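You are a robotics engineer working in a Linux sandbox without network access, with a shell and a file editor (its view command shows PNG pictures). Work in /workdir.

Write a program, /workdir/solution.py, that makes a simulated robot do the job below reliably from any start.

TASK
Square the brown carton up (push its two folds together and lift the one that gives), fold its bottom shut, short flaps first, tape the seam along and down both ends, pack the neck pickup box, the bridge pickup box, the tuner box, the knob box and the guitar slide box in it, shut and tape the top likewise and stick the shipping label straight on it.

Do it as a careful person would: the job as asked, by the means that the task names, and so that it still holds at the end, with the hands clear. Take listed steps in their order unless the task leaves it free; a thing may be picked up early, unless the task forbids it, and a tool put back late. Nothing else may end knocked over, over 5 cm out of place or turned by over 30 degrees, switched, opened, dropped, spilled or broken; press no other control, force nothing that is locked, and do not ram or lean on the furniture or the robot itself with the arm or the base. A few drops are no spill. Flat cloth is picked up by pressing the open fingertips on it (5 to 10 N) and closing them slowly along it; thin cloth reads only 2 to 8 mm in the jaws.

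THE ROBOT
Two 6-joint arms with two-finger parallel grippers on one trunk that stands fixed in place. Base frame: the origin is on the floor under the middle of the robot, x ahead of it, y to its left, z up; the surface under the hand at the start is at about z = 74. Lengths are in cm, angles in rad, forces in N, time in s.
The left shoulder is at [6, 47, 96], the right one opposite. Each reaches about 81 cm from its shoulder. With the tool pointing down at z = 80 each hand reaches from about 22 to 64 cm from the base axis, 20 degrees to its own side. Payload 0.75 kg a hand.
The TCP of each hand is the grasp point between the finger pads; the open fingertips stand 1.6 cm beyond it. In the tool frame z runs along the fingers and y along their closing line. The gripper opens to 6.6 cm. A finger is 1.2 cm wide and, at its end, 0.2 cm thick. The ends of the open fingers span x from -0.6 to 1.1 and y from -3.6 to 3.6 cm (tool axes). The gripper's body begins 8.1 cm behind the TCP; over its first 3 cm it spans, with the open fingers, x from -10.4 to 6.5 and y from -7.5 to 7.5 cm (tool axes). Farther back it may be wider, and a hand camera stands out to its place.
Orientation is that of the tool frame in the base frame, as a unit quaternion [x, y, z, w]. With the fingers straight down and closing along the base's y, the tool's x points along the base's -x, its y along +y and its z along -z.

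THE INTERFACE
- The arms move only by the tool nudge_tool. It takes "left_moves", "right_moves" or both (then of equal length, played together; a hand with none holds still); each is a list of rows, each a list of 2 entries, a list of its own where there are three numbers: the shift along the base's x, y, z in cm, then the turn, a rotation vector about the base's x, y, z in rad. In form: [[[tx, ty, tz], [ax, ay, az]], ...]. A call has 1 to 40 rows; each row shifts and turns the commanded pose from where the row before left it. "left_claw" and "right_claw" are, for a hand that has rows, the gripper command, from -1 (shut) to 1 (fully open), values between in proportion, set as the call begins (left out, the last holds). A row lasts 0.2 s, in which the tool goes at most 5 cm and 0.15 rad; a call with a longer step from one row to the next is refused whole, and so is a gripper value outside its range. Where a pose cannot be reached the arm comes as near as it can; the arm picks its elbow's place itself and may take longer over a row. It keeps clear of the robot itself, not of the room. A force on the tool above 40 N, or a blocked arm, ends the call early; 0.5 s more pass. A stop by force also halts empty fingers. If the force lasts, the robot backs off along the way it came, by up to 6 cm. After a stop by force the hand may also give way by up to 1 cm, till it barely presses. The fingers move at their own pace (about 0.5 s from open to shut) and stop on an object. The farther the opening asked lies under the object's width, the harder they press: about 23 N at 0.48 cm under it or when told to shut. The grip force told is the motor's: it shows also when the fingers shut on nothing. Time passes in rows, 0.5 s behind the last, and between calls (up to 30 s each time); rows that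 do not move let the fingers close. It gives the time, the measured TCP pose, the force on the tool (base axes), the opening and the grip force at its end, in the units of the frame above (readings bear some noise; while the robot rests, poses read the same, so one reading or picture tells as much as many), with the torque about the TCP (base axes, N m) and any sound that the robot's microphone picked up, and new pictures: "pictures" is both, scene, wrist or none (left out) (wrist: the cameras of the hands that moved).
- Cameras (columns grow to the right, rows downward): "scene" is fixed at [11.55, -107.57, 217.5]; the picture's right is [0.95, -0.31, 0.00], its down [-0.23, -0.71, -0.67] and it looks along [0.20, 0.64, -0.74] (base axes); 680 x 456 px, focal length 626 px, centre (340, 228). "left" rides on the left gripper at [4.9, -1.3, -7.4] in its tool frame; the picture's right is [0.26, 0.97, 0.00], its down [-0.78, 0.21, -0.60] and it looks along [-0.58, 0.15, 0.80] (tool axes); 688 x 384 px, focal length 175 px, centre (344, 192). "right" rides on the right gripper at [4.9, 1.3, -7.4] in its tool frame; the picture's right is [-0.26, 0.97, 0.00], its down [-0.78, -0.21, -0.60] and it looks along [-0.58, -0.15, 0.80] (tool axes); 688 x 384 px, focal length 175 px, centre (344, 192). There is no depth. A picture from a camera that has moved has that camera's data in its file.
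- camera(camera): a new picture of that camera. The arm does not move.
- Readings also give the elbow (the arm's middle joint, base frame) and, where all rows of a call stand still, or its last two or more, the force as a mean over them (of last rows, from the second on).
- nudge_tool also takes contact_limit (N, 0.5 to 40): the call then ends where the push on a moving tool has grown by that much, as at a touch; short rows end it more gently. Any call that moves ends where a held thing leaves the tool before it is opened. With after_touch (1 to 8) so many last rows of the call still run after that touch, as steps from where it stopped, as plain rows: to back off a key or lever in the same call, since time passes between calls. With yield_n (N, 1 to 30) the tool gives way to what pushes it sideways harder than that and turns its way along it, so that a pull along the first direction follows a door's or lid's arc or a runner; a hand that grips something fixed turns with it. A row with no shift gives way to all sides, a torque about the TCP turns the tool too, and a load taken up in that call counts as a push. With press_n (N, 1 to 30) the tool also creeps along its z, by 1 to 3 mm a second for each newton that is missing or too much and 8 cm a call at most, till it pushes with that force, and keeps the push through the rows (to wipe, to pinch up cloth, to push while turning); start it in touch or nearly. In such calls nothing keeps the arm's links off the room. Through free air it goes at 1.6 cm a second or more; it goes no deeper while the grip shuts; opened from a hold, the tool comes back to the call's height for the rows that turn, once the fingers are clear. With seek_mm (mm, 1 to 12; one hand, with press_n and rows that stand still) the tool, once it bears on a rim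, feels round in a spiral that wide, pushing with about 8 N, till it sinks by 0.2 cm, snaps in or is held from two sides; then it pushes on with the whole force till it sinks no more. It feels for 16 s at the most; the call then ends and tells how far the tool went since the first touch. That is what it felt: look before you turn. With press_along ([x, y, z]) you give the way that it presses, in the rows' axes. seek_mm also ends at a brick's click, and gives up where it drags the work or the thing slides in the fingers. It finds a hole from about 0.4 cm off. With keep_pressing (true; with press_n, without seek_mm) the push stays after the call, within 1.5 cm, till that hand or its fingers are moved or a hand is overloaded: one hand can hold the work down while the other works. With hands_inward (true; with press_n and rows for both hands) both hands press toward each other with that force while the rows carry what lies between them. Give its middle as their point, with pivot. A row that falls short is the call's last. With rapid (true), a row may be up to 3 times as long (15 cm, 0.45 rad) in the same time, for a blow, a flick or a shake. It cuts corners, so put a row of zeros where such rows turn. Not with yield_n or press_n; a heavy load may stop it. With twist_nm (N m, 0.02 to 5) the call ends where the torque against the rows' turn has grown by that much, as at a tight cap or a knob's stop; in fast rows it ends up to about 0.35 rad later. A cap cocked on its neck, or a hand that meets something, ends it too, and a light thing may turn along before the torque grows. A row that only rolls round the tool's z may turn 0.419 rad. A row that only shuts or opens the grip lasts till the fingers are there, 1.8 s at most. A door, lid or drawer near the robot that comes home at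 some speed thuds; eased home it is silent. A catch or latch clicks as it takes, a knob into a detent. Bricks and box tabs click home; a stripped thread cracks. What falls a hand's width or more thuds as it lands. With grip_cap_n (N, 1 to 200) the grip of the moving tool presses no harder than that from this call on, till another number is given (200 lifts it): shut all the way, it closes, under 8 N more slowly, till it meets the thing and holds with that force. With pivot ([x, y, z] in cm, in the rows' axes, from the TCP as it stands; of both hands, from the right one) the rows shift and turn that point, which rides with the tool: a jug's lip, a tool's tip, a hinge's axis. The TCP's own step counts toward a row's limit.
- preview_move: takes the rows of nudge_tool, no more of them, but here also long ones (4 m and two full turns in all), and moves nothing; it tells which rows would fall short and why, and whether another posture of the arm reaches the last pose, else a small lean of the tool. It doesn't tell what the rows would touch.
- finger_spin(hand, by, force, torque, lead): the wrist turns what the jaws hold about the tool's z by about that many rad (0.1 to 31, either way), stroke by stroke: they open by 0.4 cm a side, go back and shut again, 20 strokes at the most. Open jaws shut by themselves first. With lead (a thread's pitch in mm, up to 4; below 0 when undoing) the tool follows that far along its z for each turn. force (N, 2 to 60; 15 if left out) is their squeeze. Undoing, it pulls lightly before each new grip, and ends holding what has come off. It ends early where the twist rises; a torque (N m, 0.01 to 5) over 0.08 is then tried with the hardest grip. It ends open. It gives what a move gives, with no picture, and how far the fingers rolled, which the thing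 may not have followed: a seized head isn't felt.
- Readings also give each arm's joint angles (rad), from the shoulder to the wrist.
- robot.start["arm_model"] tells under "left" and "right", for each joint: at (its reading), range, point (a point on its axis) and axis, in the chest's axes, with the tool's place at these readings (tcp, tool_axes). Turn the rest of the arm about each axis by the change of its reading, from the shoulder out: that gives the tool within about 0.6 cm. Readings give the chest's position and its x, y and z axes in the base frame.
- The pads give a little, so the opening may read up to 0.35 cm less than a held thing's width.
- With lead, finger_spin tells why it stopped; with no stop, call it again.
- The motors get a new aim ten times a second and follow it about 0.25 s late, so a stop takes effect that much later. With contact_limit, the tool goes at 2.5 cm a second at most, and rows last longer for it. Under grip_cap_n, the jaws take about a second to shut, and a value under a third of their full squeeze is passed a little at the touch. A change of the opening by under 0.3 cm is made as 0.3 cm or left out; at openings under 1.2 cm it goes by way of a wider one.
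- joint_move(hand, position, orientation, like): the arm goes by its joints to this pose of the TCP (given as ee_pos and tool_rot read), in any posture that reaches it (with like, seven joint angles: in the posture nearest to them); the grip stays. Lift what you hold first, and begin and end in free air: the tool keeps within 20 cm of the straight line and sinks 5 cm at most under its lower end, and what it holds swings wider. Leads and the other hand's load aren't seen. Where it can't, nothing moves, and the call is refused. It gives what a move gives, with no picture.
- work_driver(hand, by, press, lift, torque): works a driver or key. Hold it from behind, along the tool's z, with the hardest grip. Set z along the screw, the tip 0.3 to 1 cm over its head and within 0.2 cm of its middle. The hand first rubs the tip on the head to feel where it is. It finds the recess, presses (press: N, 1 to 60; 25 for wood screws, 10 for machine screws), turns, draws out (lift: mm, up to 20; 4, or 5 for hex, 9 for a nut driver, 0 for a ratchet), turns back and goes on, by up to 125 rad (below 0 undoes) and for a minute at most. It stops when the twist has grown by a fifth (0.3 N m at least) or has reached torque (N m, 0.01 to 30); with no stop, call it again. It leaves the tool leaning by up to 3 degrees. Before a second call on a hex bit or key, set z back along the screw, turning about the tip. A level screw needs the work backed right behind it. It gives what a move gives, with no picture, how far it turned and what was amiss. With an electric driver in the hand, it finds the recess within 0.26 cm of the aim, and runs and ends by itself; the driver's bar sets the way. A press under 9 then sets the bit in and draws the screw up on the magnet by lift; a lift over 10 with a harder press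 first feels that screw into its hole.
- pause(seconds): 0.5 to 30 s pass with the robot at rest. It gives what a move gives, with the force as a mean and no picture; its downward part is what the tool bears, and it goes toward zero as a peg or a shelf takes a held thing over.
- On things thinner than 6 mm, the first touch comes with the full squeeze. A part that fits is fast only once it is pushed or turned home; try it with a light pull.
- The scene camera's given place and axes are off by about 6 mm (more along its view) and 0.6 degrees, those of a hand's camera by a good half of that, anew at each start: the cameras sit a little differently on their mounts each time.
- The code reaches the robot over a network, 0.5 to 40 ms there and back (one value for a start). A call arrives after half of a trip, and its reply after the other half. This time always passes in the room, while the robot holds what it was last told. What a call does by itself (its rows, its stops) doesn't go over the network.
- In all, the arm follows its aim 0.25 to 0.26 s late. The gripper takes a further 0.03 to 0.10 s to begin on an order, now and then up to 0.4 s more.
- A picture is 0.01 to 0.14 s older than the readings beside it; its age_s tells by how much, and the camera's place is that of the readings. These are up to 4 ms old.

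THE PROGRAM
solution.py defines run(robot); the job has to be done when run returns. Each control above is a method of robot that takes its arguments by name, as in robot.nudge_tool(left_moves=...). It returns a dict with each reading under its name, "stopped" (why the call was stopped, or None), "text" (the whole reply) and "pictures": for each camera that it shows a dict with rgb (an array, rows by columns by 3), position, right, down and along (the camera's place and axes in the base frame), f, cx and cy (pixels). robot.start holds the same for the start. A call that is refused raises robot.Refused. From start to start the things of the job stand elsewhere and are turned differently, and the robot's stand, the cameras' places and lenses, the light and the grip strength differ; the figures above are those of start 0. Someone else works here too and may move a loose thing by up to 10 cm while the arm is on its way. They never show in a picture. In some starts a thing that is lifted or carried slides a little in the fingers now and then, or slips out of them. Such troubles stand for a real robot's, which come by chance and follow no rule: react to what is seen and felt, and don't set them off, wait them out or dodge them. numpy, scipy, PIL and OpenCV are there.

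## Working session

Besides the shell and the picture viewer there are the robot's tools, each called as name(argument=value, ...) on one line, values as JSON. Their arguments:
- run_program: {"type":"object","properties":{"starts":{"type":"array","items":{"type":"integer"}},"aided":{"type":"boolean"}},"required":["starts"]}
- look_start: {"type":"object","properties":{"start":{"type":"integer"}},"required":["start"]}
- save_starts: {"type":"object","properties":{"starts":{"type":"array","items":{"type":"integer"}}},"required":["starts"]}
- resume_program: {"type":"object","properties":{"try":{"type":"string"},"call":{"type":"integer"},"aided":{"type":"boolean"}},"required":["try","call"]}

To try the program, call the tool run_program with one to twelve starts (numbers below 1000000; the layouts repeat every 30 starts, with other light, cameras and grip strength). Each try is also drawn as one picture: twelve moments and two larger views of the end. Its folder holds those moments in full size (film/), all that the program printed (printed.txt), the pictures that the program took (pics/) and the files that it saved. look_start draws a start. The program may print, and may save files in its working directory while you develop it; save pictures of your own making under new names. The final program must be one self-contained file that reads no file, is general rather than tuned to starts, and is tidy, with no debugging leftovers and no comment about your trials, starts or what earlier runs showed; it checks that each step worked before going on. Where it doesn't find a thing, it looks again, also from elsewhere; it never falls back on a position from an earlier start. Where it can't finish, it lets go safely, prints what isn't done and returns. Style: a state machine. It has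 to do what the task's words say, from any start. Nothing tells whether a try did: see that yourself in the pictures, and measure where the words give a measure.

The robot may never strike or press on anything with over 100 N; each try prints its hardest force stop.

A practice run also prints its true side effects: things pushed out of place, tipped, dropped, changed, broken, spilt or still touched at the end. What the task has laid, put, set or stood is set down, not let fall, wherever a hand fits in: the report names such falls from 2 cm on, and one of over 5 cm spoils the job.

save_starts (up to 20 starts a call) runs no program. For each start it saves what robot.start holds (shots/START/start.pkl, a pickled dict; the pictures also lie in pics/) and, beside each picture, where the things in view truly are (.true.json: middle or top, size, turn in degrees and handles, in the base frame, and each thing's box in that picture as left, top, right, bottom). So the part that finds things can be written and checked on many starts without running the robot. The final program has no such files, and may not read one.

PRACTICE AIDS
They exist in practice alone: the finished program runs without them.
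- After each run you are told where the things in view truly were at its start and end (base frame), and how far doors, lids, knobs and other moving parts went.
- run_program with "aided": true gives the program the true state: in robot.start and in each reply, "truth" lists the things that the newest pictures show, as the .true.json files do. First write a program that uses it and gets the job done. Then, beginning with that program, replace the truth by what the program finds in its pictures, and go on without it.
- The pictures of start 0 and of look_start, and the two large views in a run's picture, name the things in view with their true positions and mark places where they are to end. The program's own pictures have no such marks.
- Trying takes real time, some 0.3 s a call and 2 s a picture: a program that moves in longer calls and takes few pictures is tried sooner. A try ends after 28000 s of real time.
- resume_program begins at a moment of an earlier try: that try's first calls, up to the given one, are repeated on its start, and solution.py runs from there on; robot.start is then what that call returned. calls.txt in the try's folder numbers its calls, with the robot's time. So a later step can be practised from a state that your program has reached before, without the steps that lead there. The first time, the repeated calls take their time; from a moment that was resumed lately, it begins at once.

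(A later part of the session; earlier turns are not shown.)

```bash
cd /workdir; cat new/see.py; cat new/square.py
```

```text
# ---------------------------------------------------------------- seeing

CAMERAS = HANDS + ('scene',)
NONE, CARD, ORANGE, YELLOW, RED, BLUE, GREEN, BLACK, WHITE = range(9)
# Per colour: the hue and its tolerance (degrees in the plane of log R/G and log B/G), and the least saturation.
TINTS = np.array([(0, 1, 9), (-58, 20, .19), (-62, 22, .3), (-80, 16, .3), (-6, 26, .28), (139, 35, .17),
                  (-148, 35, .19), (0, 1, 9), (0, 1, 9)], np.float32)


def likeness(shade, colour):
    """From -1 to 1: how much the log colours look like `colour`; 0 where the dark robot may hide it."""
    r, b, light = shade[..., 0] - shade[..., 1], shade[..., 2] - shade[..., 1], shade.mean(-1)
    hue, width, least = np.moveaxis(TINTS[colour], -1, 0)
    saturation, off = np.hypot(r, b), np.abs(wrap(np.degrees(np.arctan2(b, r)) - hue))
    grey = np.clip((.26 - saturation) / .1, 0, 1) * np.clip((r + .16) / .07, 0, 1)
    dark = np.clip((-.62 - light) / .25, 0, 1) * grey
    like = np.clip(np.minimum((saturation / least - 1) * 3, (1 - off / width) * 4), -1, 1)
    like = np.where(like < 0, like * (1 - dark), like)
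    like = np.where(colour == BLACK, 2 * np.clip((-.25 - light) / .35, 0, 1) * grey - 1, like)
    return np.where(colour == WHITE, 2 * np.clip((light + .5) / .3, 0, 1) * grey - 1, like)


class View:
    """A picture in log colours, with its camera's frame; `error` is how far that frame lies from the told one."""

    def __init__(self, picture, camera, arms):
        self.camera, self.arm, self.error = camera, arms.get(camera), np.zeros(6)
        self.told = Pose(picture['position'], np.array([picture[k] for k in ('right', 'down', 'along')]).T)
        self.f, self.centre = picture['f'], vec(picture['cx'], picture['cy']) - .5
        self.shade = np.log(cv2.GaussianBlur(picture['rgb'].astype(np.float32), (0, 0), .6) + 8)
        self.open = np.ones(self.shade.shape[:2], np.float32)
        self.pivot, self.posture = vec(45, 0, TABLE), np.zeros(6)
        if self.arm:
            hand = self.arm.nominal(self.arm.q)
            self.pivot, self.posture = hand(TIP), self.arm.q
            for finger in self.arm.fingers():
                self.hide(hand(finger))

    def frame(self, error=None):
        return amended(self.told, self.error if error is None else error, self.pivot)

    def project(self, points, error=None):
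        x = self.frame(error).local(points)
        return self.centre + self.f * x[..., :2] / np.maximum(x[..., 2:], .3)

    def hide(self, corners):
        """Leaves out of account what lies in line with a convex piece."""
        corners = corners[self.frame().local(corners)[:, 2] > 0]
        if len(corners) > 2:
            cv2.fillConvexPoly(self.open, cv2.convexHull(self.project(corners).clip(-5e3, 5e3).astype(np.int32)), 0)

    def rays(self, pixels):
        return np.concatenate([(pixels - self.centre) / self.f, np.ones_like(pixels[..., :1])], -1) @ self.frame().R.T

    def sample(self, image, pixels):
        return cv2.remap(image, (pixels if pixels.ndim == 3 else pixels[None]).astype(np.float32), None, cv2.INTER_LINEAR)

    def at(self, points):
        """The log colours seen at those of the points that are in the picture."""
        pixels = self.project(points)
        return self.sample(self.shade, pixels)[0][self.sample(self.open, pixels)[0] > .99]

    def shades(self, points):
        """The log colours seen at a grid of points; NaN where they are hidden."""
        pixels = self.project(points)
        return np.where(self.sample(self.open, pixels)[..., None] > .99, self.sample(self.shade, pixels), np.nan)

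    def table_tint(self):
        shades = self.at(grid((33, -40, TABLE), (66, 58, TABLE), (30, 60, 1)))
        light = shades.mean(1)
        white = np.median(shades[light >= np.percentile(light, 65)], 0)
        return white - white.mean()

    def balance(self, tint):
        """Makes the table's white zero."""
        self.shade -= tint + np.percentile(self.shade[::6, ::6].mean(2), 93)


# A shape is an array of flat faces. A face is four rows: its middle, two half axes, and (colour, roundness, 0).

def face(middle, a, b, colour, round_=0):
    return np.array([[middle, a, b, (colour, round_, 0)]], float)


def block(middle, size, colour):
    half = np.diag(size) / 2
    return np.vstack([face(middle + s * half[i], half[i - 1], half[i - 2], colour) for i in range(3) for s in (-1, 1)])


def drum(x, y, radius, low, high, colour, sides=16):
    """An upright cylinder."""
    out = [vec(np.cos(a), np.sin(a), 0) * radius for a in np.arange(sides) * 2 * np.pi / sides]
    wall = [face(vec(x, y, (low + high) / 2) + (a + b) / 2, (a - b) / 2, UP * (high - low) / 2, colour)
            for a, b in zip(out, out[1:] + out[:1])]
    return np.vstack(wall + [face((x, y, z), (radius, 0, 0), (0, radius, 0), colour, 1) for z in (low, high)])


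def posed(faces, pose):
    faces = faces.copy()
    faces[:, :3] = faces[:, :3] @ pose.R.T
    faces[:, 0] += pose.p
    return faces


def first_hits(faces, eye, rays, size=1.):
    """Per ray: the depth and the index of the first face that it meets (inf and -1 where there is none)."""
    duals = np.linalg.inv(np.stack([faces[:, 1], faces[:, 2], np.cross(faces[:, 1], faces[:, 2])], -1))
    start, way = np.einsum('fij,fj->if', duals, eye - faces[:, 0]), (duals @ rays.T).T.transpose(1, 0, 2)
    depth = -start[2] / np.where(np.abs(way[2]) < 1e-9, 1e-9, way[2])
    a, b = np.abs(start[0] + depth * way[0]), np.abs(start[1] + depth * way[1])
    depth = np.where((np.where(faces[:, 3, 1] > 0, np.hypot(a, b), np.maximum(a, b)) < size) & (depth > 0), depth, np.inf)
    return depth.min(1), np.where(np.isfinite(depth.min(1)), depth.argmin(1), -1)


class Outline:
    """Points on those edges of a shape that show in a view, each with its normal and the colours beside it."""

    def __init__(self, faces, view):
        eye, spots = view.frame(), []
        spacing = np.clip(np.linalg.norm(faces[:, 0] - eye.p, axis=1).min() * 4 / view.f, .3, 1.2)
        for i, (_, a, b, (_, round_, _)) in enumerate(faces):
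            n, m = (int(2 * np.linalg.norm(v) / spacing) + 1 for v in (a, b))
            if round_:
                t = np.arange(3 * n) * 2 * np.pi / (3 * n)
                spots.append(np.c_[t * 0 + i, np.cos(t), np.sin(t), -np.sin(t), np.cos(t)])
                continue
            for side in (-1, 1):
                s, t = (np.arange(n) + .5) * 2 / n - 1, (np.arange(m) + .5) * 2 / m - 1
                spots += [np.outer(s, (0, 1, 0, 0, 0)) + (i, 0, side, 1, 0), np.outer(t, (0, 0, 1, 0, 0)) + (i, side, 0, 0, 1)]
        self.spots = np.vstack(spots)
        points = self.points(faces)
        pixels, depth = view.project(points), eye.local(points)[:, 2]
        keep = np.flatnonzero((depth > 2.5) & (np.abs(pixels - view.centre) < view.centre + 25).all(1))
        keep = keep[first_hits(faces, eye.p, view.rays(pixels[keep]), .99)[0] > depth[keep] - .35]
        self.spots, points, pixels, depth = self.spots[keep], points[keep], pixels[keep], depth[keep]
        owner = faces[self.spots[:, 0].astype(int)]
        run = view.project(points + .01 * (owner[:, 1] * self.spots[:, 3:4] + owner[:, 2] * self.spots[:, 4:5])) - pixels
        normals = run[:, ::-1] * (1, -1) / (np.linalg.norm(run, axis=1, keepdims=True) + 1e-9)
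        beside = np.maximum(1.5, .22 * view.f / depth)[:, None] * normals
        (near, one), (far, other) = (first_hits(faces, eye.p, view.rays(pixels + s * beside)) for s in (-1, 1))
        facing = np.cross(faces[:, 1], faces[:, 2])
        facing /= np.linalg.norm(facing, axis=1, keepdims=True)
        colours = np.where(np.c_[one, other] < 0, NONE, faces[np.c_[one, other], 3, 0]).astype(int)
        step = np.abs(np.minimum(near, 1e4) - np.minimum(far, 1e4)) > 2
        shows = (one != other) & ((colours[:, 0] != colours[:, 1]) | step | (np.abs((facing[one] * facing[other]).sum(1)) < .87))
        keep = np.flatnonzero(shows)
        keep = keep[np.unique(np.c_[pixels // 4, np.abs(normals[:, 0]) > .7][keep], axis=0, return_index=True)[1]]
        self.spots, self.pixels, self.normals, self.colours = self.spots[keep], pixels[keep], normals[keep], colours[keep]
        self.noise = np.hypot(.6, .1 * view.f / depth[keep])
        edges = np.c_[self.spots[:, 0], np.round(self.spots[:, 3:]), np.trunc(self.spots[:, 1:3])]
        _, edge, points_on = np.unique(edges, axis=0, return_inverse=True, return_counts=True)
        self.share = np.minimum(.5, 3 / points_on[edge.ravel()])

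    def points(self, faces):
        owner = faces[self.spots[:, 0].astype(int)]
        return owner[:, 0] + owner[:, 1] * self.spots[:, 1:2] + owner[:, 2] * self.spots[:, 2:3]

    def evidence(self, view, reach):
        """Per point and per pixel of shift along its normal: how well the picture shows that edge, and if it can."""
        if not len(self.pixels):
            return np.zeros((2, 0, 2 * reach + 1), np.float32)
        line = self.pixels[:, None] + self.normals[:, None] * np.arange(-reach - 5, reach + 6)[:, None]
        aside = self.normals[:, None, ::-1] * (1.5, -1.5)
        shade = sum(view.sample(view.shade, line + s * aside) for s in (-1, 0, 1)) / 3
        slope = np.linalg.norm(shade[:, 6:-4] - shade[:, 4:-6], axis=2)
        edge = slope ** 2 / (slope ** 2 + .01) * (slope / (maximum_filter1d(slope, 7, 1) + 1e-6)) ** 2
        sides = []
        for colour in self.colours.T:
            like = uniform_filter1d(likeness(shade, colour[:, None]), 3, 1) * (colour[:, None] != NONE)
            sides.append((like[:, 2:-8], like[:, 8:-2]))
        (a, b), (c, d) = sides
        contrast = (a - b + d - c) / 2 / (self.colours != NONE).sum(1, keepdims=True)
        score = np.where(self.colours[:, :1] == self.colours[:, 1:], .7 * edge * np.maximum(0, np.minimum(a, b)),
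                         np.maximum(contrast, -.2) * (.4 + .6 * edge))
        clear = minimum_filter1d(view.sample(view.open, line), 7, 1)[:, 5:-5] > .99
        return np.array([np.where(clear, score, .15), clear], np.float32)


def support(faces, views, reach=1):
    """The summed evidence for a shape where it is, and the number of its edge points in sight."""
    found = [Outline(faces, view).evidence(view, reach) for view in views]
    return sum((e[0] * e[1]).max(1).sum() for e in found), sum(e[1, :, reach].sum() for e in found)


class Fit:
    """The most likely figures of `shape(figures)` near a guess, fitted along with the errors of the views.

    Edge points add to its merit where their evidence is above the `bar`.
    """

    def __init__(self, shape, guess, spread, views, errors, bar):
        self.shape, self.views, self.n = shape, views, len(guess)
        mean, self.slack = errors.predict(views)
        self.free = np.flatnonzero(spread)
        self.prior, self.spread = np.r_[guess, mean], np.asarray(spread, float)[self.free]
        self.scale = block_diag(np.diag(self.spread), np.linalg.cholesky(self.slack))
        self.z, self.rng = np.zeros(len(self.scale)), np.random.default_rng(0)
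        self.information, self.pull = np.zeros((len(self.z),) * 2), np.zeros(len(self.z))
        for width in 1, .35, .15, 0, 0:
            slopes = self.linearise()
            if len(slopes) < 5:
                break
            if width:
                self.search(slopes @ self.scale, width)
            else:
                self.refine(slopes)
        self.apply()
        evidence, self.count = support(shape(self.figures), views)
        self.quality = evidence / (self.count + 8)
        self.merit = .4 * (evidence - bar * self.count) - self.z @ self.z / 2

    def apply(self):
        x = self.prior.copy()
        x[np.r_[self.free, self.n:len(x)].astype(int)] += self.scale @ self.z
        self.figures = x[:self.n]
        for view, error in zip(self.views, x[self.n:].reshape(-1, 6)):
            view.error = error

    def linearise(self):
        """Per edge point and unknown: the pixels by which the point moves along its normal."""
        self.apply()
        faces = self.shape(self.figures)
        others = [self.shape(self.figures + .01 * (np.arange(self.n) == k)) for k in self.free]
        self.outlines, by_figures, by_errors = [Outline(faces, view) for view in self.views], [], []
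        for view, outline in zip(self.views, self.outlines):
            points = outline.points(faces)
            moved = [view.project(outline.points(other)) for other in others]
            moved += [view.project(points, view.error + .01 * e) for e in np.eye(6)]
            slopes = ((np.array(moved) - outline.pixels) * outline.normals).sum(2).T / .01
            by_figures.append(slopes[:, :-6])
            by_errors.append(slopes[:, -6:])
        return np.hstack([np.vstack(by_figures), block_diag(*by_errors)])

    def evidence(self, reach):
        return np.hstack([outline.evidence(view, reach) for view, outline in zip(self.views, self.outlines)])

    def search(self, slopes, width):
        """Draws ever closer samples round the best ones, in the directions that show most."""
        strength, ways = np.linalg.eigh(slopes.T @ slopes)
        ways = ways[:, -max(1, min(14, (strength * width ** 2 > 40).sum())):]
        slopes, n = (slopes @ ways).astype(np.float32), ways.shape[1]
        at, mean, scatter = self.z @ ways, np.zeros(n), np.eye(n) * width ** 2
        reach = int(np.clip(2.5 * width * np.percentile(np.linalg.norm(slopes, axis=1), 80), 5, 70))
        table = np.pad(self.evidence(reach)[0], ((0, 0), (1, 1)))
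        starts = np.arange(len(table)) * table.shape[1]
        for _ in range(5 + n // 2):
            blur = np.median(np.sqrt(((slopes @ scatter) * slopes).sum(1))) / 3
            soft = gaussian_filter1d(maximum_filter1d(table, 1 + 2 * int(blur / 2), 1), max(blur / 2, .5), 1).ravel()
            tries = self.rng.multivariate_normal(mean, scatter, 150 + 40 * n, method='cholesky')
            shifts = np.clip(tries.astype(np.float32) @ slopes.T + reach + 1.5, 0, 2 * reach + 2)
            merit = .4 * soft[starts + shifts.astype(int)].sum(1) - ((at + tries) ** 2).sum(1) / 2
            best = tries[np.argsort(-merit)[:len(tries) // 9]]
            scatter = .3 * scatter + .7 * (best - mean).T @ (best - mean) / len(best) + 1e-8 * np.eye(n)
            mean = best.mean(0)
        self.z = self.z + ways @ mean

    def refine(self, slopes):
        """A step of least squares towards the nearest edges in the pictures."""
        score, clear = self.evidence(5)
        rows, k = np.arange(len(score)), (score * (1 - np.linspace(-1, 1, 11) ** 2 / 2))[:, 1:-1].argmax(1) + 1
        a, peak, b = (score[rows, k + i] for i in (-1, 0, 1))
        shift = k - 5 + np.clip((a - b) / 2 / np.minimum(a - 2 * peak + b, -1e-3), -.5, .5)
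        noise = np.concatenate([outline.noise for outline in self.outlines])
        share = np.concatenate([outline.share for outline in self.outlines])
        trust, scaled, step = np.clip((peak - .3) / .4, 0, 1) * clear[rows, k] * share / noise ** 2, slopes @ self.scale, 0 * self.z
        for _ in range(3):
            weight = trust / (1 + ((shift - scaled @ step) / (1.5 * noise)) ** 2)
            step = np.linalg.solve(scaled.T * weight @ scaled + np.eye(len(step)), scaled.T * weight @ shift - self.z)
        self.information, self.pull = slopes.T * weight @ slopes, slopes.T * weight @ (shift + scaled @ self.z)
        self.z = self.z + step

    def lesson(self):
        """What the fit tells of the views' errors alone: the information and its pull from their prior."""
        n = len(self.free)
        own = self.information[:n, :n] + np.diag(self.spread ** -2)
        carry = self.information[n:, :n] @ np.linalg.inv(own)
        return self.information[n:, n:] - carry @ self.information[:n, n:], self.pull[n:] - carry @ self.pull[:n]


class Errors:
    """What the sightings have shown of the errors of arms and cameras: a Gaussian process over the postures."""
    JOINTS, DRIFT = vec(.75, .3, .3, 1.8, 1.1, 1.9), vec(.4, .35, .3, .6, .6, .6)
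    MOUNT = {'scene': vec(.45, .45, .8, .45, .45, .45), 'left': vec(.2, .2, .3, .3, .3, .3), 'right': vec(.2, .2, .3, .3, .3, .3)}
    NOISE = vec(.08, .08, .08, .15, .15, .15)

    def __init__(self, arms):
        self.arms, self.weights, self.known = arms, np.zeros(0), np.zeros((0, 0))
        self.sites = np.zeros(0, int), np.zeros((0, 6)), np.zeros((0, 36))

    def site(self, view):
        """The view's camera and posture, and how its error follows from the fixed errors of joints and mount."""
        k, R, lever = CAMERAS.index(view.camera), view.told.R, view.pivot - view.told.p
        basis = np.zeros((6, 3, 12))
        basis[:, k, 6:] = np.block([[R, np.cross(np.radians(R.T), lever).T], [0 * R, R]]) * self.MOUNT[view.camera]
        if view.arm:
            basis[:, k, :6] = view.arm.jacobian(view.posture) * self.JOINTS
        return np.array([k]), view.posture[None], basis.reshape(6, 36)

    def kernel(self, a, b):
        alike = (a[0][:, None] == b[0]) * (b[0] < 2) * kinship(a[1], b[1])
        return a[2] @ b[2].T + np.kron(alike, np.diag(self.DRIFT ** 2))

    def predict(self, views):
        """The mean and the covariance of the views' errors."""
        sites = [np.concatenate(part) for part in zip(*[view.site for view in views])]
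        link = self.kernel(self.sites, sites)
        noise = np.concatenate([self.NOISE * view.unrest for view in views])
        return link.T @ self.weights, self.kernel(sites, sites) - link.T @ self.known @ link + np.diag(noise ** 2)

    def learn(self, views, information, pull):
        sites = [np.concatenate(part) for part in zip(*[view.site for view in views])]
        n, damping = len(pull), np.linalg.inv(np.eye(len(pull)) + information @ self.predict(views)[1])
        gain = np.vstack([-self.known @ self.kernel(self.sites, sites), np.eye(n)])
        self.weights = np.pad(self.weights, (0, n)) + gain @ damping @ pull
        self.known = np.pad(self.known, (0, n)) + gain @ (damping @ information) @ gain.T
        self.sites = cameras, postures, basis = [np.concatenate(part) for part in zip(self.sites, sites)]
        for k, arm in enumerate(self.arms.values()):
            arm.offsets = np.radians(self.JOINTS * (basis.T @ self.weights)[12 * k:12 * k + 6])
            arm.postures, arm.drifts = postures[cameras == k], self.weights.reshape(-1, 6)[cameras == k] * self.DRIFT ** 2


def likely_places(views, colour, patches, height, area, yaws, count=3):
    """The best few (x, y, yaw) for a level pattern, found by laying it over a map of the area in each view.

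    The pattern is made of rectangles (x, y, length, width, weight), the later ones over the earlier.
    """
    cell, patches = .5, np.array(patches, float)
    cells = np.stack(np.meshgrid(*[np.arange(lo - 8, hi + 8, cell) for lo, hi in zip(*area)], [height], indexing='ij'), -1)[:, :, 0]
    n = int(np.hypot(*(np.abs(patches[:, :2]) + patches[:, 2:4] / 2).max(0)) / cell) + 1
    offsets, stencils = np.stack(np.mgrid[-n:n + 1, -n:n + 1], -1) * cell, []
    for yaw in yaws:
        within = (np.abs((offsets @ Rz(yaw)[:2, :2])[:, :, None] - patches[:, :2]) < patches[:, 2:4] / 2).all(3)
        owner = (within * np.arange(1, len(patches) + 1)).max(2)
        stencils.append(sum(weight * (owner == i + 1) / (owner == i + 1).sum() for i, weight in enumerate(patches[:, 4])))
    scores, sight = 0, .3
    for view in views:
        pixels = view.project(cells)
        seen = view.sample(view.open, pixels) * (view.frame().local(cells)[..., 2] > 1)
        like = (seen * (likeness(view.sample(view.shade, pixels), colour) + 1) / 2).astype(np.float32)
        like = cv2.morphologyEx(like, cv2.MORPH_CLOSE, np.ones((3, 3))) if colour == BLACK else np.maximum(0, 2 * like - 1)
        like += (1 - seen) * cv2.blur(like, (n, n)) / (cv2.blur(seen, (n, n)) + .05)
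        scores += np.array([cv2.dilate(cv2.filter2D(like, -1, stencil), np.ones((3, 3))) for stencil in stencils])
        sight += cv2.blur(seen, (n, n))
    best, turns, places = cv2.blur(scores.max(0) / sight, (3, 3)), scores.argmax(0), []
    best *= ((cells[..., :2] > area[0]) & (cells[..., :2] < area[1])).all(2)
    while len(places) < count and best.max() > .15:
        at = np.unravel_index(best.argmax(), best.shape)
        places.append(np.r_[cells[at][:2], yaws[turns[at]]])
        best[np.linalg.norm(cells - cells[at], axis=2) < 4] = -1
    return places


def ringed(length, width, x=0., y=0.):
    """The pattern of a rectangle that stands out from what is round it."""
    return [(x, y, length + 5, width + 5, -1), (x, y, length + 1, width + 1, 0), (x, y, length, width, 1)]


def carton_faces(angle, upper, lower):
    """The carton in its level frame: walls at `angle`, and both ends' flaps (left, right, near, far) so far folded."""
    s, c = np.sin(np.radians(angle)), np.cos(np.radians(angle))
    short, long = vec(s, -c, 0), vec(0, 1, 0)
    walls = [(long * 11.15 + (.15 * c, 0, 0), short, vec(c, s, 0)), (-long * 11.15 - (.15 * c, 0, 0), short, -vec(c, s, 0)),
             (-short * 8.15 - (.15 * c, 0, 0), long, vec(-1, 0, 0)), (short * 8.15 + (.15 * c, 0, 0), long, vec(1, 0, 0))]
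    faces = []
    for i, (middle, along, out) in enumerate(walls):
        wall, flap, hinge = (8.27, 7.8, 4.75) if i < 2 else (11.27, 11.1, 5.1)
        faces.append((middle + out * .12, along * wall, UP * hinge, (CARD, 0, 0)))
        for end, fold in ((UP, np.radians(upper[i])), (-UP, np.radians(lower[i]))):
            run, rise = end * np.cos(fold) - out * np.sin(fold), out * np.cos(fold) + end * np.sin(fold)
            faces.append((middle + end * (hinge - .05) + rise * .12 + run * 4, along * flap, run * 4, (CARD, 0, 0)))
    return np.array(faces, float)


# ---------------------------------------------------------------- squaring the carton and standing it up

BENCH, MIDDLE = level_pose(50.5, 2, -90), level_pose(42, 0, 0)
FLAT_MIDDLE = Pose((8, 0, 0))
OUTER = {'left': vec(.25, 3.3, 1.6), 'right': vec(.25, -3.3, 1.6)}


def on_fold(hand, out, v, w):
    """The open hand with its outer fingertip `out` cm beside a fold of the flat carton, in the frame of its middle."""
    return place((-SIDE[hand] * (19 + out), v, w), tool(20, 24, -105) if hand == 'left' else tool(155, 20, 100), OUTER[hand])


def pinch(hand, bend=0., back=0.):
    """A hand on an upper short flap of the upright carton, bent inward by `bend` degrees."""
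    s = SIDE[hand]
    return Pose((2.5, s * 11.15, 4.7), Rx(s * bend)) @ Pose((0, 0, 5.6 + back), tool(0, -14))


class Squaring(Handling):
    def fold_points(self, v):
        """What the hands sweep when they take the flat carton by its folds, `v` cm off their middles."""
        middle = self.flat.pose @ FLAT_MIDDLE
        return np.vstack([(middle @ on_fold(h, 1.8, v, w))(hand_points(6.6)) for h in HANDS for w in (0, 3)])

    def fold_place(self):
        """Where along the folds the hands have most room."""
        obstacles = self.obstacles(self.flat)
        return max((0, -1.5, 1.5, -3, 3, -4.5, -6), key=lambda v: min(1.5, clearance(self.fold_points(v), obstacles)) - abs(v) / 8)

    def push_flat(self):
        """Pushes the flat carton away from what hems in its left fold."""
        at = lambda pose, out, w: place(pose(-11 - out, 0, w), tool(pose.yaw, -5))
        flat = self.close_on(self.flat, lambda pose: self.travel(87, left=at(pose, 2, 2.5), left_claw=-1), 'left')
        self.move(left=at(flat, 2, 1.3))
        floor = self.feel('left')
        self.move(left=[at(flat, 2, floor + .35), at(flat, -5, floor + .35)], step=.6, free=False)
        self.move(left=[at(flat, -4, floor + 1), at(flat, -4, 9)])
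        self.spot(self.flat, 'scene', 'left')

    def carry_flat(self):
        """Pushes the two folds together and carries the flat carton between them to the bench."""
        def hover(pose):
            v = self.fold_place()
            if clearance(self.fold_points(v), self.obstacles(self.flat)) < -.5:
                raise Failed('there is no room for the hands beside the folds')
            self.travel(86, **{h: pose @ FLAT_MIDDLE @ on_fold(h, 1.8, v, 2) for h in HANDS}, left_claw=1, right_claw=1)
        now, want, v = self.close_on(self.flat, hover, *HANDS) @ FLAT_MIDDLE, BENCH @ FLAT_MIDDLE, self.fold_place()
        at = lambda hand, frame, out, w: frame @ on_fold(hand, out, v, w)
        self.move(**{h: at(h, now, 1.5, 1.3) for h in HANDS})
        floor = {h: self.feel(h, OUTER[h]) for h in HANDS}
        if max(floor.values()) > 1.8:
            raise Failed('something lies beside the folds')
        both = lambda frames, out, w: {h: [at(h, f, out, floor[h] + w) for f in frames] for h in HANDS}
        self.press('left', 5, rows=3, keep=True)
        self.move(right=at('right', now, 1.5, floor['right'] + .35))
        now = now @ Pose((-1.3, 0, 0))
        self.move(right=at('right', now, -1, floor['right'] + .35), step=.5, free=False)
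        self.move(left=at('left', now, -.5, floor['left'] + .2), step=.4, free=False)
        half = Pose((now.p[0], (now.p[1] + want.p[1]) / 2, TABLE), now.R)
        self.move(**both([now] + [half.toward(want, t) for t in np.linspace(0, 1, 5)], -.7, 1.75), step=.9, free=False)
        self.move(**both([want], -.35, .7), step=.5, free=False)
        self.flat.pose = BENCH
        self.move(**{h: [at(h, want, 2, floor[h] + 1), at(h, want, 2, 4)] for h in HANDS}, step=1)
        self.spot(self.flat)

    def pin_flat(self, height):
        """Slips the left fingertips between the layers, `height` cm over the table, and pins the lower layer down."""
        pin = lambda pose, v, w: place(pose(2.5, v, w), tool(pose.yaw + 90, 48, 90))
        anchor = lambda pose: place(pose(6, 3, 2.8), tool(48, 32))
        hover = lambda pose: self.travel(84, left=pin(pose, -14.6, 2), right=anchor(pose), left_claw=-1, right_claw=-1)
        flat = self.close_on(self.flat, hover, *HANDS)
        self.press('right', 10, keep=True)
        self.move(left=pin(flat, -14.4, 1.2))
        floor = self.feel('left')
        self.reach(left=pin(flat, -14, floor + height), tolerance=.12)
        self.move(left=pin(flat, -11.4, floor + height), step=.3, free=False)
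        self.press('left', 6, unit(flat.R[:, 1] - UP))
        self.press('left', 12, keep=True, rows=8)
        self.move(right=self.right.goal + UP * 4)
        if self.left.pose(TIP)[2] > TABLE + floor + .75:
            raise Failed('the fingertips did not get between the layers')

    def lift_fold(self):
        """Lifts the free fold and leads it over and back, until the walls stay square; gives whether it gave."""
        flat = self.flat.pose
        along, fingers = flat.R[:, 0], lambda tilt: tool(flat.yaw + 160, tilt, 105)
        beside = lambda w: place(flat(28.8, -3, w), fingers(20), OUTER['right'])
        self.travel(80, right=beside(1.5), right_claw=1)
        floor = self.feel('right', OUTER['right'])

        def arc(angle):
            t = min(1, angle / 45)
            return place(flat(vec(11, -3, floor) + Ry(-angle) @ vec(15.5 - 2 * t, 0, -.15 * t)),
                         fingers(np.interp(angle, (0, 30, 90, 150), (20, 50, 50, 32))), OUTER['right'])
        self.move(right=beside(floor + .3))
        self.move(right=arc(0) + UP * .2 - along * .3, step=.5, free=False)
        self.move(right=[arc(a) for a in (5, 10, 15, 20, 30)], step=.7, free=False)
        try:
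            gave = self.see_tube(28, 15, 3, loaded=HANDS) > 18
        except Failed:
            gave = False
        if not gave:
            self.move(right=[arc(a) for a in (20, 10, 3)] + [beside(floor + 1)], step=.7)
        angle, far = 30, 135
        for _ in range(5 * gave):
            self.move(right=[arc(a) for a in np.linspace(angle, far, 9)], step=1.3, free=False, wait=15)
            self.move(right=[arc(a) for a in np.linspace(far, 68, 8)], step=.9, free=False)
            angle, rest = 68, self.see_tube(88, 78, loaded=['left'])
            if rest > 88:
                break
        self.move(left=[self.left.goal + UP * 1.3, self.left.goal + UP * 1.3 - flat.R[:, 1] * 5.5], step=.5)
        self.move(right=self.right.goal + along * 4, left=self.left.goal + UP * 5)
        return gave

    def stand_up(self):
        """Takes the lying carton by two short flaps and stands it on the other end's flaps."""
        def lying():
            angle = np.radians(self.see_tube(90))
            return Pose(self.flat.pose(8.15 * np.cos(angle), 0, 8.3), Rz(self.flat.pose.yaw + 90) @ Ry(-90))
        both = lambda *frames, **how: {h: [f @ pinch(h, **how) for f in frames] for h in HANDS}
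        self.travel(92, **{h: p[0] for h, p in both(lying(), back=6).items()}, left_claw=claw(5), right_claw=claw(5))
        start, end = lying(), MIDDLE + UP * ON_SKIRT
        self.reach(**both(start, back=5), step=1.2)
        self.reach(**both(start), step=1.2)
        self.grip(left=0, right=0, wait=6)
        a, b = (frame + UP * (TABLE + 17 - frame.p[2]) for frame in (start, end))
        self.move(**both(a), step=1.2, holding=True)
        self.move(**{h: [(a.toward(b, t) - UP * 2 * t ** 3) @ pinch(h, -25 * t ** 3) for t in np.linspace(0, 1, 10)[1:]] for h in HANDS},
                  step=1.5, turn=.08)
        self.move(**both(end, bend=-25), step=.6, free=False)
        self.flat.pose, self.carton = None, Carton(end, (-6, -6, 0, 0), (0, 0, 0, 0))
        loose = {h: end @ Pose(pinch(h, -3).p, pinch(h, -25).R) for h in HANDS}
        self.move(**loose, step=.8, left_claw=1, right_claw=1)
        self.move(**{h: p + UP * 5.5 for h, p in loose.items()}, step=1.2)
        self.see_carton()
```

```bash
cd /workdir; cat new/dev.py; cat b.sh; cat flipq.py; cat lean.py; cat mock.py
```

```text
# ======== dev harness: logs only
import builtins,pickle,traceback,time,base64,zlib,sys
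DEVLINE=sys._getframe().f_lineno
MOCK=globals().get('MOCK',False); STOP=globals().get('STOP','done'); RESUME=globals().get('RESUME')
np.set_printoptions(precision=1,suppress=True,linewidth=200,legacy='1.25')
_LOG=open('log.txt','w'); _TR=open('trace.txt','w'); REC=[]; LESSONS=[]; STATES={}; TRUTH={}; FRESH={}
def log(*a): builtins.print(*a,file=_LOG); _LOG.flush(); trace(*a)
def trace(*a): builtins.print(*a,file=_TR); _TR.flush()
def print(*a): builtins.print(*a); log('!!!',*a)
def caller(n=2):
    fs=[f for f in traceback.extract_stack() if 'solution' in f.filename and f.lineno<DEVLINE and f.name not in SKIP]
    return '>'.join(f'{f.name}:{f.lineno}' for f in fs[-n:])
SKIP={'work','run','nudge','move','reach','travel','swing','sweep','grip','press','rub','feel','clamp','look','<lambda>','best_fit','learn','pick_out','spot','see_carton','see_tube','<listcomp>'}
PARTS={'front bottom flap':((0,-5.05,-8.15),(-1,0,0)),'front top flap':((0,5.05,-8.15),(1,0,0)),'back bottom flap':((0,-5.05,8.15),(1,0,0)),'back top flap':((0,5.05,8.15),(-1,0,0)),
 'right bottom flap':((11.15,-4.7,0),(0,0,-1)),'right top flap':((11.15,4.7,0),(0,0,1)),'left bottom flap':((-11.15,-4.7,0),(0,0,1)),'left top flap':((-11.15,4.7,0),(0,0,-1)),
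 'right wall':((11.15,0,0),(0,-1,0)),'left wall':((-11.15,0,0),(0,-1,0)),'back wall':((0,0,8.15),(0,-1,0))}
def true_box(T):
    wl=[T['brown carton '+n]['now'] if n!='back wall' else 180-T['brown carton '+n]['now'] for n in ('right wall','left wall','back wall') if 'brown carton '+n in T]
    if not wl: return None
    th=wl[0]; s,c=np.sin(np.radians(th)),np.cos(np.radians(th)); M=np.array([[1,0,c],[0,1,0],[0,0,s]]); A=[];B=[];a=[];bb=[]
    for n,(p,ax) in PARTS.items():
        t=T.get('brown carton '+n)
        if t: A.append(M@p+(0,0,.15*c*(1 if n.split()[0] in('left','back') else -1)));B.append(t['centre' if 'wall' in n else 'pivot']);a.append(M@ax);bb.append(t['axis'])
    if len(A)<3: return None
    A,B,a,bb=(np.array(x,float) for x in (A,B,a,bb))
    R=Rotation.align_vectors(np.vstack([B-B.mean(0),bb*8]),np.vstack([A-A.mean(0),a*8]))[0].as_matrix(); K=Pose(B.mean(0)-R@A.mean(0),R)
    v=R[:,1]; end='top' if v[2]>0 else 'bottom'; names=('left','right','back','front') if end=='top' else ('left','right','front','back')
    fl=' '.join('%.0f'%T[k]['now'] if (k:='brown carton %s %s flap'%(n,end)) in T else '?' for n in names)
    tilt=np.degrees(np.arccos(min(1,np.abs(R[2]).max())))
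    return K,th,'%s y%.1f t%.0f w%.0f [%s]'%(K.p,wrap(heading(R[:,0])+90,180),tilt,th,fl)
class Spy:
    def __init__(s,robot): s.r=robot; s.start=robot.start; s.Refused=robot.Refused; s.n=0; s.pic=2; s.job=None; s.note(robot.start)
    def note(s,o):
        for t in o.get('truth') or []: TRUTH[t['name']]=FRESH[t['name']]=t
    def __getattr__(s,name):
        def call(**k):
            s.n+=1
            if name!='camera': FRESH.clear()
            o=getattr(s.r,name)(**k); s.note(o)
            if not MOCK: REC.append((name,{a:b for a,b in o.items() if a not in('pictures','arm_model')},{c:{a:b for a,b in p.items() if a!='rgb'} for c,p in (o.get('pictures') or {}).items()} if name=='camera' else None,caller()))
            if name=='camera': s.pic+=1; return o
            extra=[l for l in o.get('text','').split('\n') if l and not l.startswith(('left_','right_','time_s','chest','left joints','right joints','truth','stopped','picture','stops so'))]
            if o.get('stopped'): log('STOP',s.n,caller(),o['stopped'][:110])
            if extra: log('  TXT',s.n,caller(1),str(extra)[:200])
            b=s.job
            if b:
                b.take(o); F=b.carton.frame if b.carton else Pose(); hs=[h for h in HANDS if h+'_moves' in k or k.get('hand')==h]; tb=true_box(FRESH)
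                trace(s.n,'%.0f'%o['time_s'],caller(),'P%d'%k['press_n'] if 'press_n' in k else '',*['%s%s>%s F%s w%.1f'%(h[0],F.local(b.arm[h].pose(TIP)),b.arm[h].goal(TIP)-b.arm[h].pose(TIP),b.arm[h].force.round().astype(int),b.arm[h].width) for h in hs],tb[2] if tb else '')
            return o
        return call
_bf=Eyes.best_fit
def best_fit(b,shape,guesses,spread,views,bar=.3):
    t0=time.process_time(); fits=[Fit(shape,g,spread,views,b.errors,bar) for g in guesses]; own=getattr(shape,'__self__',None)
    _F=globals()['Fit']; it=iter(fits); globals()['Fit']=lambda *a,**k:next(it)
    try: fit=_bf(b,shape,guesses,spread,views,bar)
    finally: globals()['Fit']=_F
    f=fit or max(fits,key=lambda f:f.merit,default=None); head='%s #%d p%d %s'%(caller(1),b.robot.n,b.robot.pic,''.join(v.camera[0] for v in views))
    if not f: log('see',head,'no guess'); return fit
    x=f.figures; tb=true_box(FRESH); head+=' %sq%.2f/%d m%.0f z%.0f'%('' if fit else 'REJECT ',f.quality,f.count,f.merit,f.z@f.z)
    if isinstance(own,Thing) and own is not b.flat:
        t=FRESH.get('red tape gun' if own is b.gun else own.name)
        log('see',head,own.name[:6],x[:3],*([x[3:]] if getattr(own,'tumbled',0) else []),'d%s %.0f t%.0f z%.1f'%(x[:2]-t['centre'][:2],wrap(x[2]-t['yaw'],180),t['tilt'],t['centre'][2]-TABLE-own.height) if t else '')
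    elif len(x)==3:
        t=FRESH.get('shipping label'); F=b.carton.frame; log('see',head,'label',x,*([F.local(t['centre']),wrap(t['yaw']-F.yaw,180)] if t else []))
    elif len(x)<5:
        P=tb and tb[0](-8.15*np.cos(np.radians(tb[1])),0,-8.15*np.sin(np.radians(tb[1])))
        log('see',head,'tube',x,'d%s %.1f true w%.0f z%.1f'%(x[:2]-P[:2],wrap(x[2]-heading(tb[0].R[:,0])),tb[1],P[2]-TABLE) if tb else '')
    else:
        c=x[-13:]; log('see',head,*(['gun',x[:6]] if len(x)>13 else []),'box',c[:3],'w%.0f'%c[4],c[5:9].round().astype(int),*(['d%s %.1f'%(c[:2]-tb[0].p[:2],wrap(c[2]-heading(tb[0].R[:,0])-90,180)),'| true',tb[2][tb[2].index(' t')+1:],'z%.1f'%(tb[0].p[2]-c[3])] if tb else []))
    if globals().get('ONFIT'): ONFIT(b,f,head)
    return fit
Eyes.best_fit=best_fit
_learn=Errors.learn
class Site:
    def __init__(s,site,unrest): s.site,s.unrest=site,unrest
def learn(e,views,H,g): LESSONS.append(([(v.site,v.unrest) for v in views],H,g)); _learn(e,views,H,g)
Errors.learn=learn
def plain(x): return {k:((v.p,v.R) if isinstance(v,Pose) else v) for k,v in x.items()}
def snapshot(b):
    P=lambda p:p and (p.p,p.R)
    return dict(state=b.state,lessons=len(LESSONS),tints=dict(b.tints),poses=[P(t.pose) for t in [b.flat,b.gun,b.label]+b.items],home=P(b.gun_home),wall=b.left.wall,
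      carton=b.carton and (P(b.carton.frame),b.carton.upper.copy(),b.carton.lower.copy()),arms={h:(a.aim,a.sent,a.side) for h,a in b.arm.items()},call=b.robot.n)
def restore(b,S,L):
    P=lambda p:p and Pose(*p)
    for sites,H,g in L: b.errors.learn([Site(*x) for x in sites],H,g)
    b.state,b.tints,b.gun_home=S['state'],S['tints'],P(S['home']); b.robot.n=S['call']; b.left.wall=S.get('wall',62); b.flat.angle=90. if S['state']=='stand_carton' else 2.
    for t,p in zip([b.flat,b.gun,b.label]+b.items,S['poses']): t.pose=P(p)
    if S['carton']: b.carton=Carton(P(S['carton'][0]),*S['carton'][1:])
    for h,x in S['arms'].items(): b.arm[h].aim,b.arm[h].sent,b.arm[h].side=x
_tc=Job.tape_cover
def tape_cover(b):
    r=[1] if MOCK else _tc(b); log('tape cover',b.robot.n,np.array(r)*100); return r
Job.tape_cover=tape_cover
_sw=Job.see_wall
def see_wall(b): _sw(b); log('wall',b.left.wall)
Job.see_wall=see_wall
class Halt(BaseException): pass
def staged(name):
    inner=getattr(Job,name)
    def state(b):
        if b.state!=name: return inner(b)
        STATES[b.robot.n]=snapshot(b); log('=====',name,'call',b.robot.n,'t',b.reply['time_s'],'cpu %.0f'%time.process_time())
        if name==STOP: raise Halt
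        try: return inner(b)
        except Failed as e:
            if not MOCK and not globals().get('REPLAY'):
                for c in CAMERAS: b.robot.camera(camera=c)
                tb=true_box(FRESH); log('   at failure p%d'%b.robot.pic,tb and tb[2],[f'{f.name}:{f.lineno}' for f in traceback.extract_tb(e.__traceback__)][1:])
            elif globals().get('REPLAY'):
                for c in CAMERAS: b.robot.camera(camera=c)
            if sum(b.failures.values())>=globals().get('GIVEUP',4): log('!!! giving up:',e); raise Halt
            raise
    setattr(Job,name,state)
for _n in Job.STATES[:-1]: staged(_n)
def run(robot):
    spy=Spy(robot); b=Job(spy); spy.job=b
    if RESUME: restore(b,*pickle.loads(zlib.decompress(base64.b64decode(RESUME))))
    if globals().get('SETUP'): SETUP(b)
    try: b.work()
    except Halt: pass
    except Exception: log('CRASH',traceback.format_exc()); builtins.print('CRASH',traceback.format_exc()[-400:])
    finally:
        log('END',b.state,b.reply['time_s'],'cpu %.0f'%time.process_time(),dict(b.failures)); builtins.print('END',b.state,dict(b.failures))
        if not MOCK and not globals().get('REPLAY'): pickle.dump(dict(rec=REC,lessons=LESSONS,states=STATES,start={k:v for k,v in robot.start.items()},resume=RESUME),open('data.pkl','wb'))
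#!/bin/bash
# b.sh final | b.sh [STOP_STATE [GIVEUP [RUN START CALL]]]
cd /workdir; cat new/{core,see,things,eyes,handle,square,shut,tape,pack,job}.py > solution.py
if [ "$1" != final ]; then
echo "STOP='${1:-done}'; GIVEUP=${2:-4}" >> solution.py
if [ -n "$3" ]; then python3 - >> solution.py <<E
import pickle,zlib,base64
D=pickle.load(open('runs/$3_start$4/data.pkl','rb')); S=D['states'][$5]
print('RESUME=%r'%base64.b64encode(zlib.compress(pickle.dumps((S,D['lessons'][:S['lessons']])))))
E
fi
cat new/dev.py >> solution.py; [ -n "$X" ] && cat $X >> solution.py
fi
python3 -m py_compile solution.py
from lean import *
b=level_pose(41,0,0)+UP*18; end=level_pose(41,0,0)+UP*(ON_BOTTOM-.6)
def hold(out,angle,le=16): return Pose(R=Ry(180-angle))@clasp('right',out,1.3,np.interp(angle,(0,90,180),(-16,-6,le)))
q=None
for F,n in ((b,'b'),(end+UP*2.5,'e+'),(end,'end')):
  for a in ((0,45,90,135) if n=='b' else ())+(180,190,200,210):
    q=arm.solve(F@hold(-1.8,a),q); print(n,a,q)
print(arm.LOW,arm.HIGH)
import numpy as np,os
os.makedirs('/tmp/x',exist_ok=True); os.chdir('/tmp/x')
N={'MOCK':True}; exec(''.join(open('/workdir/new/%s.py'%f).read() for f in 'core see things eyes handle square shut tape pack job'.split()),N); globals().update(N)
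np.set_printoptions(precision=2,suppress=True,linewidth=200)
arm=Arm('right')
if __name__=='__main__':
  for h in (ON_SKIRT,ON_BOTTOM):
    F=STATION+UP*h
    for droop in (0,12):
      g=Pose((-4.7,-1.78,-.5),tool(0,38+droop*0,180))
      g=Pose(g.p,Rz(droop)@g.R)
      for y,z,L in [(-13.5,.3,-52),(0,6.4,0)]+[(13.5,z,L) for z in (4.3,-1) for L in (58,66,74,82)]:
        p=F@upright_gun(y,z,L)@g; q=arm.solve(p); w=p.p-20*p.R[:,2]
        print('h%.0f d%d'%(h,droop),(y,z,L),'tcp',p.p.round(0),'wrist',w.round(0),'%.1f'%np.linalg.norm(w-arm.shoulder),q,'%.2f'%arm.margin(p))
"""kinematic stand-in for the robot: catches python errors and unreachable poses"""
import sys,os,pickle,runpy,numpy as np,json,copy
from scipy.spatial.transform import Rotation as Rot
s=int(sys.argv[1]) if len(sys.argv)>1 else 0
st=pickle.load(open(f'/workdir/shots/{s}/start.pkl','rb'))
from tab import things
if len(sys.argv)>2: st['right_ee_pos']=[35,-15,92]
os.chdir('/workdir'); TR=things(s); TR.setdefault('red tape gun',dict(name='red tape gun',centre=[50,-22,76.9],yaw=0,tilt=0,size=[30.7,12.5,5.8],handles=[[40,-24,76]])); TR=list(TR.values())
os.makedirs(f'/tmp/mock{s}',exist_ok=True); os.chdir(f'/tmp/mock{s}')
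sys.path.insert(0,'/workdir'); import geo,kin
for h in ('left','right'):
    e=os.environ.get(h[0].upper()+'Q')
    if e:
        A=geo.Arm(h); q=np.array(eval(e)); P=A.forward(q); st[h+'_ee_pos']=P.p.tolist(); st[h+'_tool_rot']=Rot.from_matrix(P.R).as_quat().tolist(); st[h+'_joint angles']=np.insert(q*A.signs,2,0).tolist()
G=runpy.run_path('/workdir/solution.py',init_globals={'MOCK':True})
W=set()
def warn(n,h,k,*a):
    if (n,h,k) not in W: W.add((n,h,k)); import traceback; print('mock:',k,h,[f'{f.name}:{f.lineno}' for f in traceback.extract_stack() if 'solution' in f.filename and f.lineno<N['DEVLINE'] and f.name not in N['SKIP']][-2:],*a)
N=G['run'].__globals__
class FakeFit:
    def __init__(s,shape,guess,spread,views,errors,bar): s.figures=np.array(guess,float); s.quality=.45; s.merit=9; s.count=99; s.z=np.zeros(1); s.views=[]; shape(s.figures)
    def apply(s): pass
def places(t):
    if t.pose: return [N['figures_of'](t.pose)]
    if t.name=='flat carton': K=N['true_box']({x['name']:x for x in TR})[0]; p=K(-8.15,0,0); return [(p[0],p[1],N['heading'](K.R[:,0]))]
    x=[x for x in TR if x['name'].endswith(t.name)][0]; return [np.array((*x['centre'][:2],x['yaw']))]
N['Fit']=FakeFit; _po=N['Eyes'].pick_out
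def pick_out(b,t,v):
    if not t.pose: t.pose=N['level_pose'](*places(t)[0],t.height)
    return _po(b,t,v)
N['Eyes'].pick_out=pick_out; N['Packing'].see_label=lambda b:np.zeros(3); N['likely_places']=lambda *a,**k:[]; N['Eyes'].scan_flaps=lambda b,f:f.figures
_sc=N['Eyes'].see_carton
def see_carton(b,*c,flaps=None,**k):
    b.views=b.look()
    if flaps is not None: b.carton.upper=np.array(flaps,float)
    if flaps==(88,88,49,49) and 'OFF' in os.environ: b.carton.frame=b.carton.frame@N['Pose'](eval(os.environ['OFF'])[:2]+(0,),N['Rz'](eval(os.environ['OFF'])[2]))
    return b.carton.frame
N['Eyes'].see_carton=see_carton; N['Eyes'].see_tube=lambda b,*a,**k:max(a)+1
N['Body'].clamp=lambda b,h,lo,hi,w:b.grip(**{h:(lo+hi)/2})
if 'HOOK' in os.environ: exec(open(os.environ['HOOK']).read())
N['SETUP']=lambda b:N.__setitem__('_JOB',b)
import traceback
def TRAVEL(): return any(f.name in('swing','travel') for f in traceback.extract_stack())
class R:
    class Refused(Exception): pass
    def __init__(s):
        s.o=dict(st); s.o['truth']=TR; s.start=dict(s.o); s.n=0; s.q={}
    def nudge_tool(s,**k):
        n=0; seq={h:[geo.Pose(s.o[h+'_ee_pos'],Rot.from_quat(s.o[h+'_tool_rot']).as_matrix())] for h in ('left','right')}
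        for h in ('left','right'):
            if h+'_claw' in k: s.o[h+'_grip_width']=(k[h+'_claw']+1)*3.3
            if h+'_moves' not in k: continue
            p=np.array(s.o[h+'_ee_pos']);M=Rot.from_quat(s.o[h+'_tool_rot']); n=len(k[h+'_moves']); assert 0<n<=40
            for t,a in k[h+'_moves']:
                assert np.linalg.norm(t)<=5 and np.linalg.norm(a)<=.15,('row',h,t,a)
                p=p+t;M=Rot.from_rotvec(a)*M
                P=geo.Pose(p,M.as_matrix()); seq[h].append(P); A=geo.Arm(h); w=s.o[h+'_grip_width']; q0=s.q.get(h,np.delete(s.o[h+'_joint angles'],2)*A.signs); q=A.joints(P,q0)
                if q is None: warn(s.n,h,'reach',p); continue
                s.q[h]=q
                if min((q-A.LOW).min(),(A.HIGH-q).min())<.08 or q[2]<.42: warn(s.n,h,'limit',p,q)
                if abs(q-q0).max()>.45: warn(s.n,h,'fast joint',p,q)
                if TRAVEL():
                    b=N['_JOB']; pts=N['Pose'](P.p,P.R)(N['hand_points'](w)); c=b.carton
                    for t in [b.flat,b.gun,b.label]+b.items:
                        if not b.load and N['clearance'](pts,t.boxes())<1.5: warn(s.n,h,'near '+t.name,p,N['clearance'](pts,t.boxes()).round(1))
                    if c:
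                        F=c.shape(c.figures()); bx=[(N['Pose'](f[0],np.c_[N['unit'](f[1]),N['unit'](f[2]),N['unit'](np.cross(f[1],f[2]))]),(2*np.linalg.norm(f[1]),2*np.linalg.norm(f[2]),.3)) for f in F]
                        if N['clearance'](pts,bx)<1.5: warn(s.n,h,'near carton',p,N['clearance'](pts,bx).round(1))
                    if pts[:,2].min()<75.5: warn(s.n,h,'near table',p)
                if h=='left' and '_JOB' in N:
                    L=N['_JOB'].left; over=max(N['Pose'](P.p,P.R)(N['HAND_POINTS'])[:,1].max()-.5,L.elbow(q)[1]+6.5)-L.wall
                    if over>0: warn(s.n,h,'wall',p,round(over,1))
                if geo.plat(P,w,16,83)<1.5: warn(s.n,h,'platform',p,geo.plat(P,w,16,83))
            s.o[h+'_ee_pos']=p.tolist();s.o[h+'_tool_rot']=M.as_quat().tolist()
            A=G['Arm'](h);P=G['Pose'](p,M.as_matrix());q=A.joints(P,np.delete(s.o[h+'_joint angles'],2)*A.signs)
            q=s.q.get(h)
            if q is not None: s.o[h+'_joint angles']=np.insert(q*A.signs,2,0).tolist()
        d=min(kin.dist(*[kin.cloud(h,seq[h][min(i,len(seq[h])-1)],s.o[h+'_grip_width']) for h in seq]) for i in range(0,n+1,2))
        if d<3: warn(s.n,'both','arms',round(d,1))
        s.n+=1;s.o['time_s']+=.5+.2*n; s.o['text']='heard: rip';s.o['stopped']=None
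        return dict(s.o)
    def joint_move(s,hand,position,orientation,like):
        s.o[hand+'_ee_pos']=position; s.o[hand+'_tool_rot']=orientation; s.o[hand+'_joint angles']=like; s.q[hand]=np.delete(like,2)*geo.Arm(hand).signs; s.n+=1; s.o['time_s']+=4
        return dict(s.o)
    def camera(s,camera): return dict(pictures={camera:st['pictures'][camera]},truth=TR,text='')
    def preview_move(s,**k): return dict(text='')
    def pause(s,seconds): return dict(s.o)
r=R();G['run'](r);os.system('grep -A12 CRASH log.txt; grep giving log.txt');print('mock ok',r.n,'calls',round(r.o['time_s']),'s')
```

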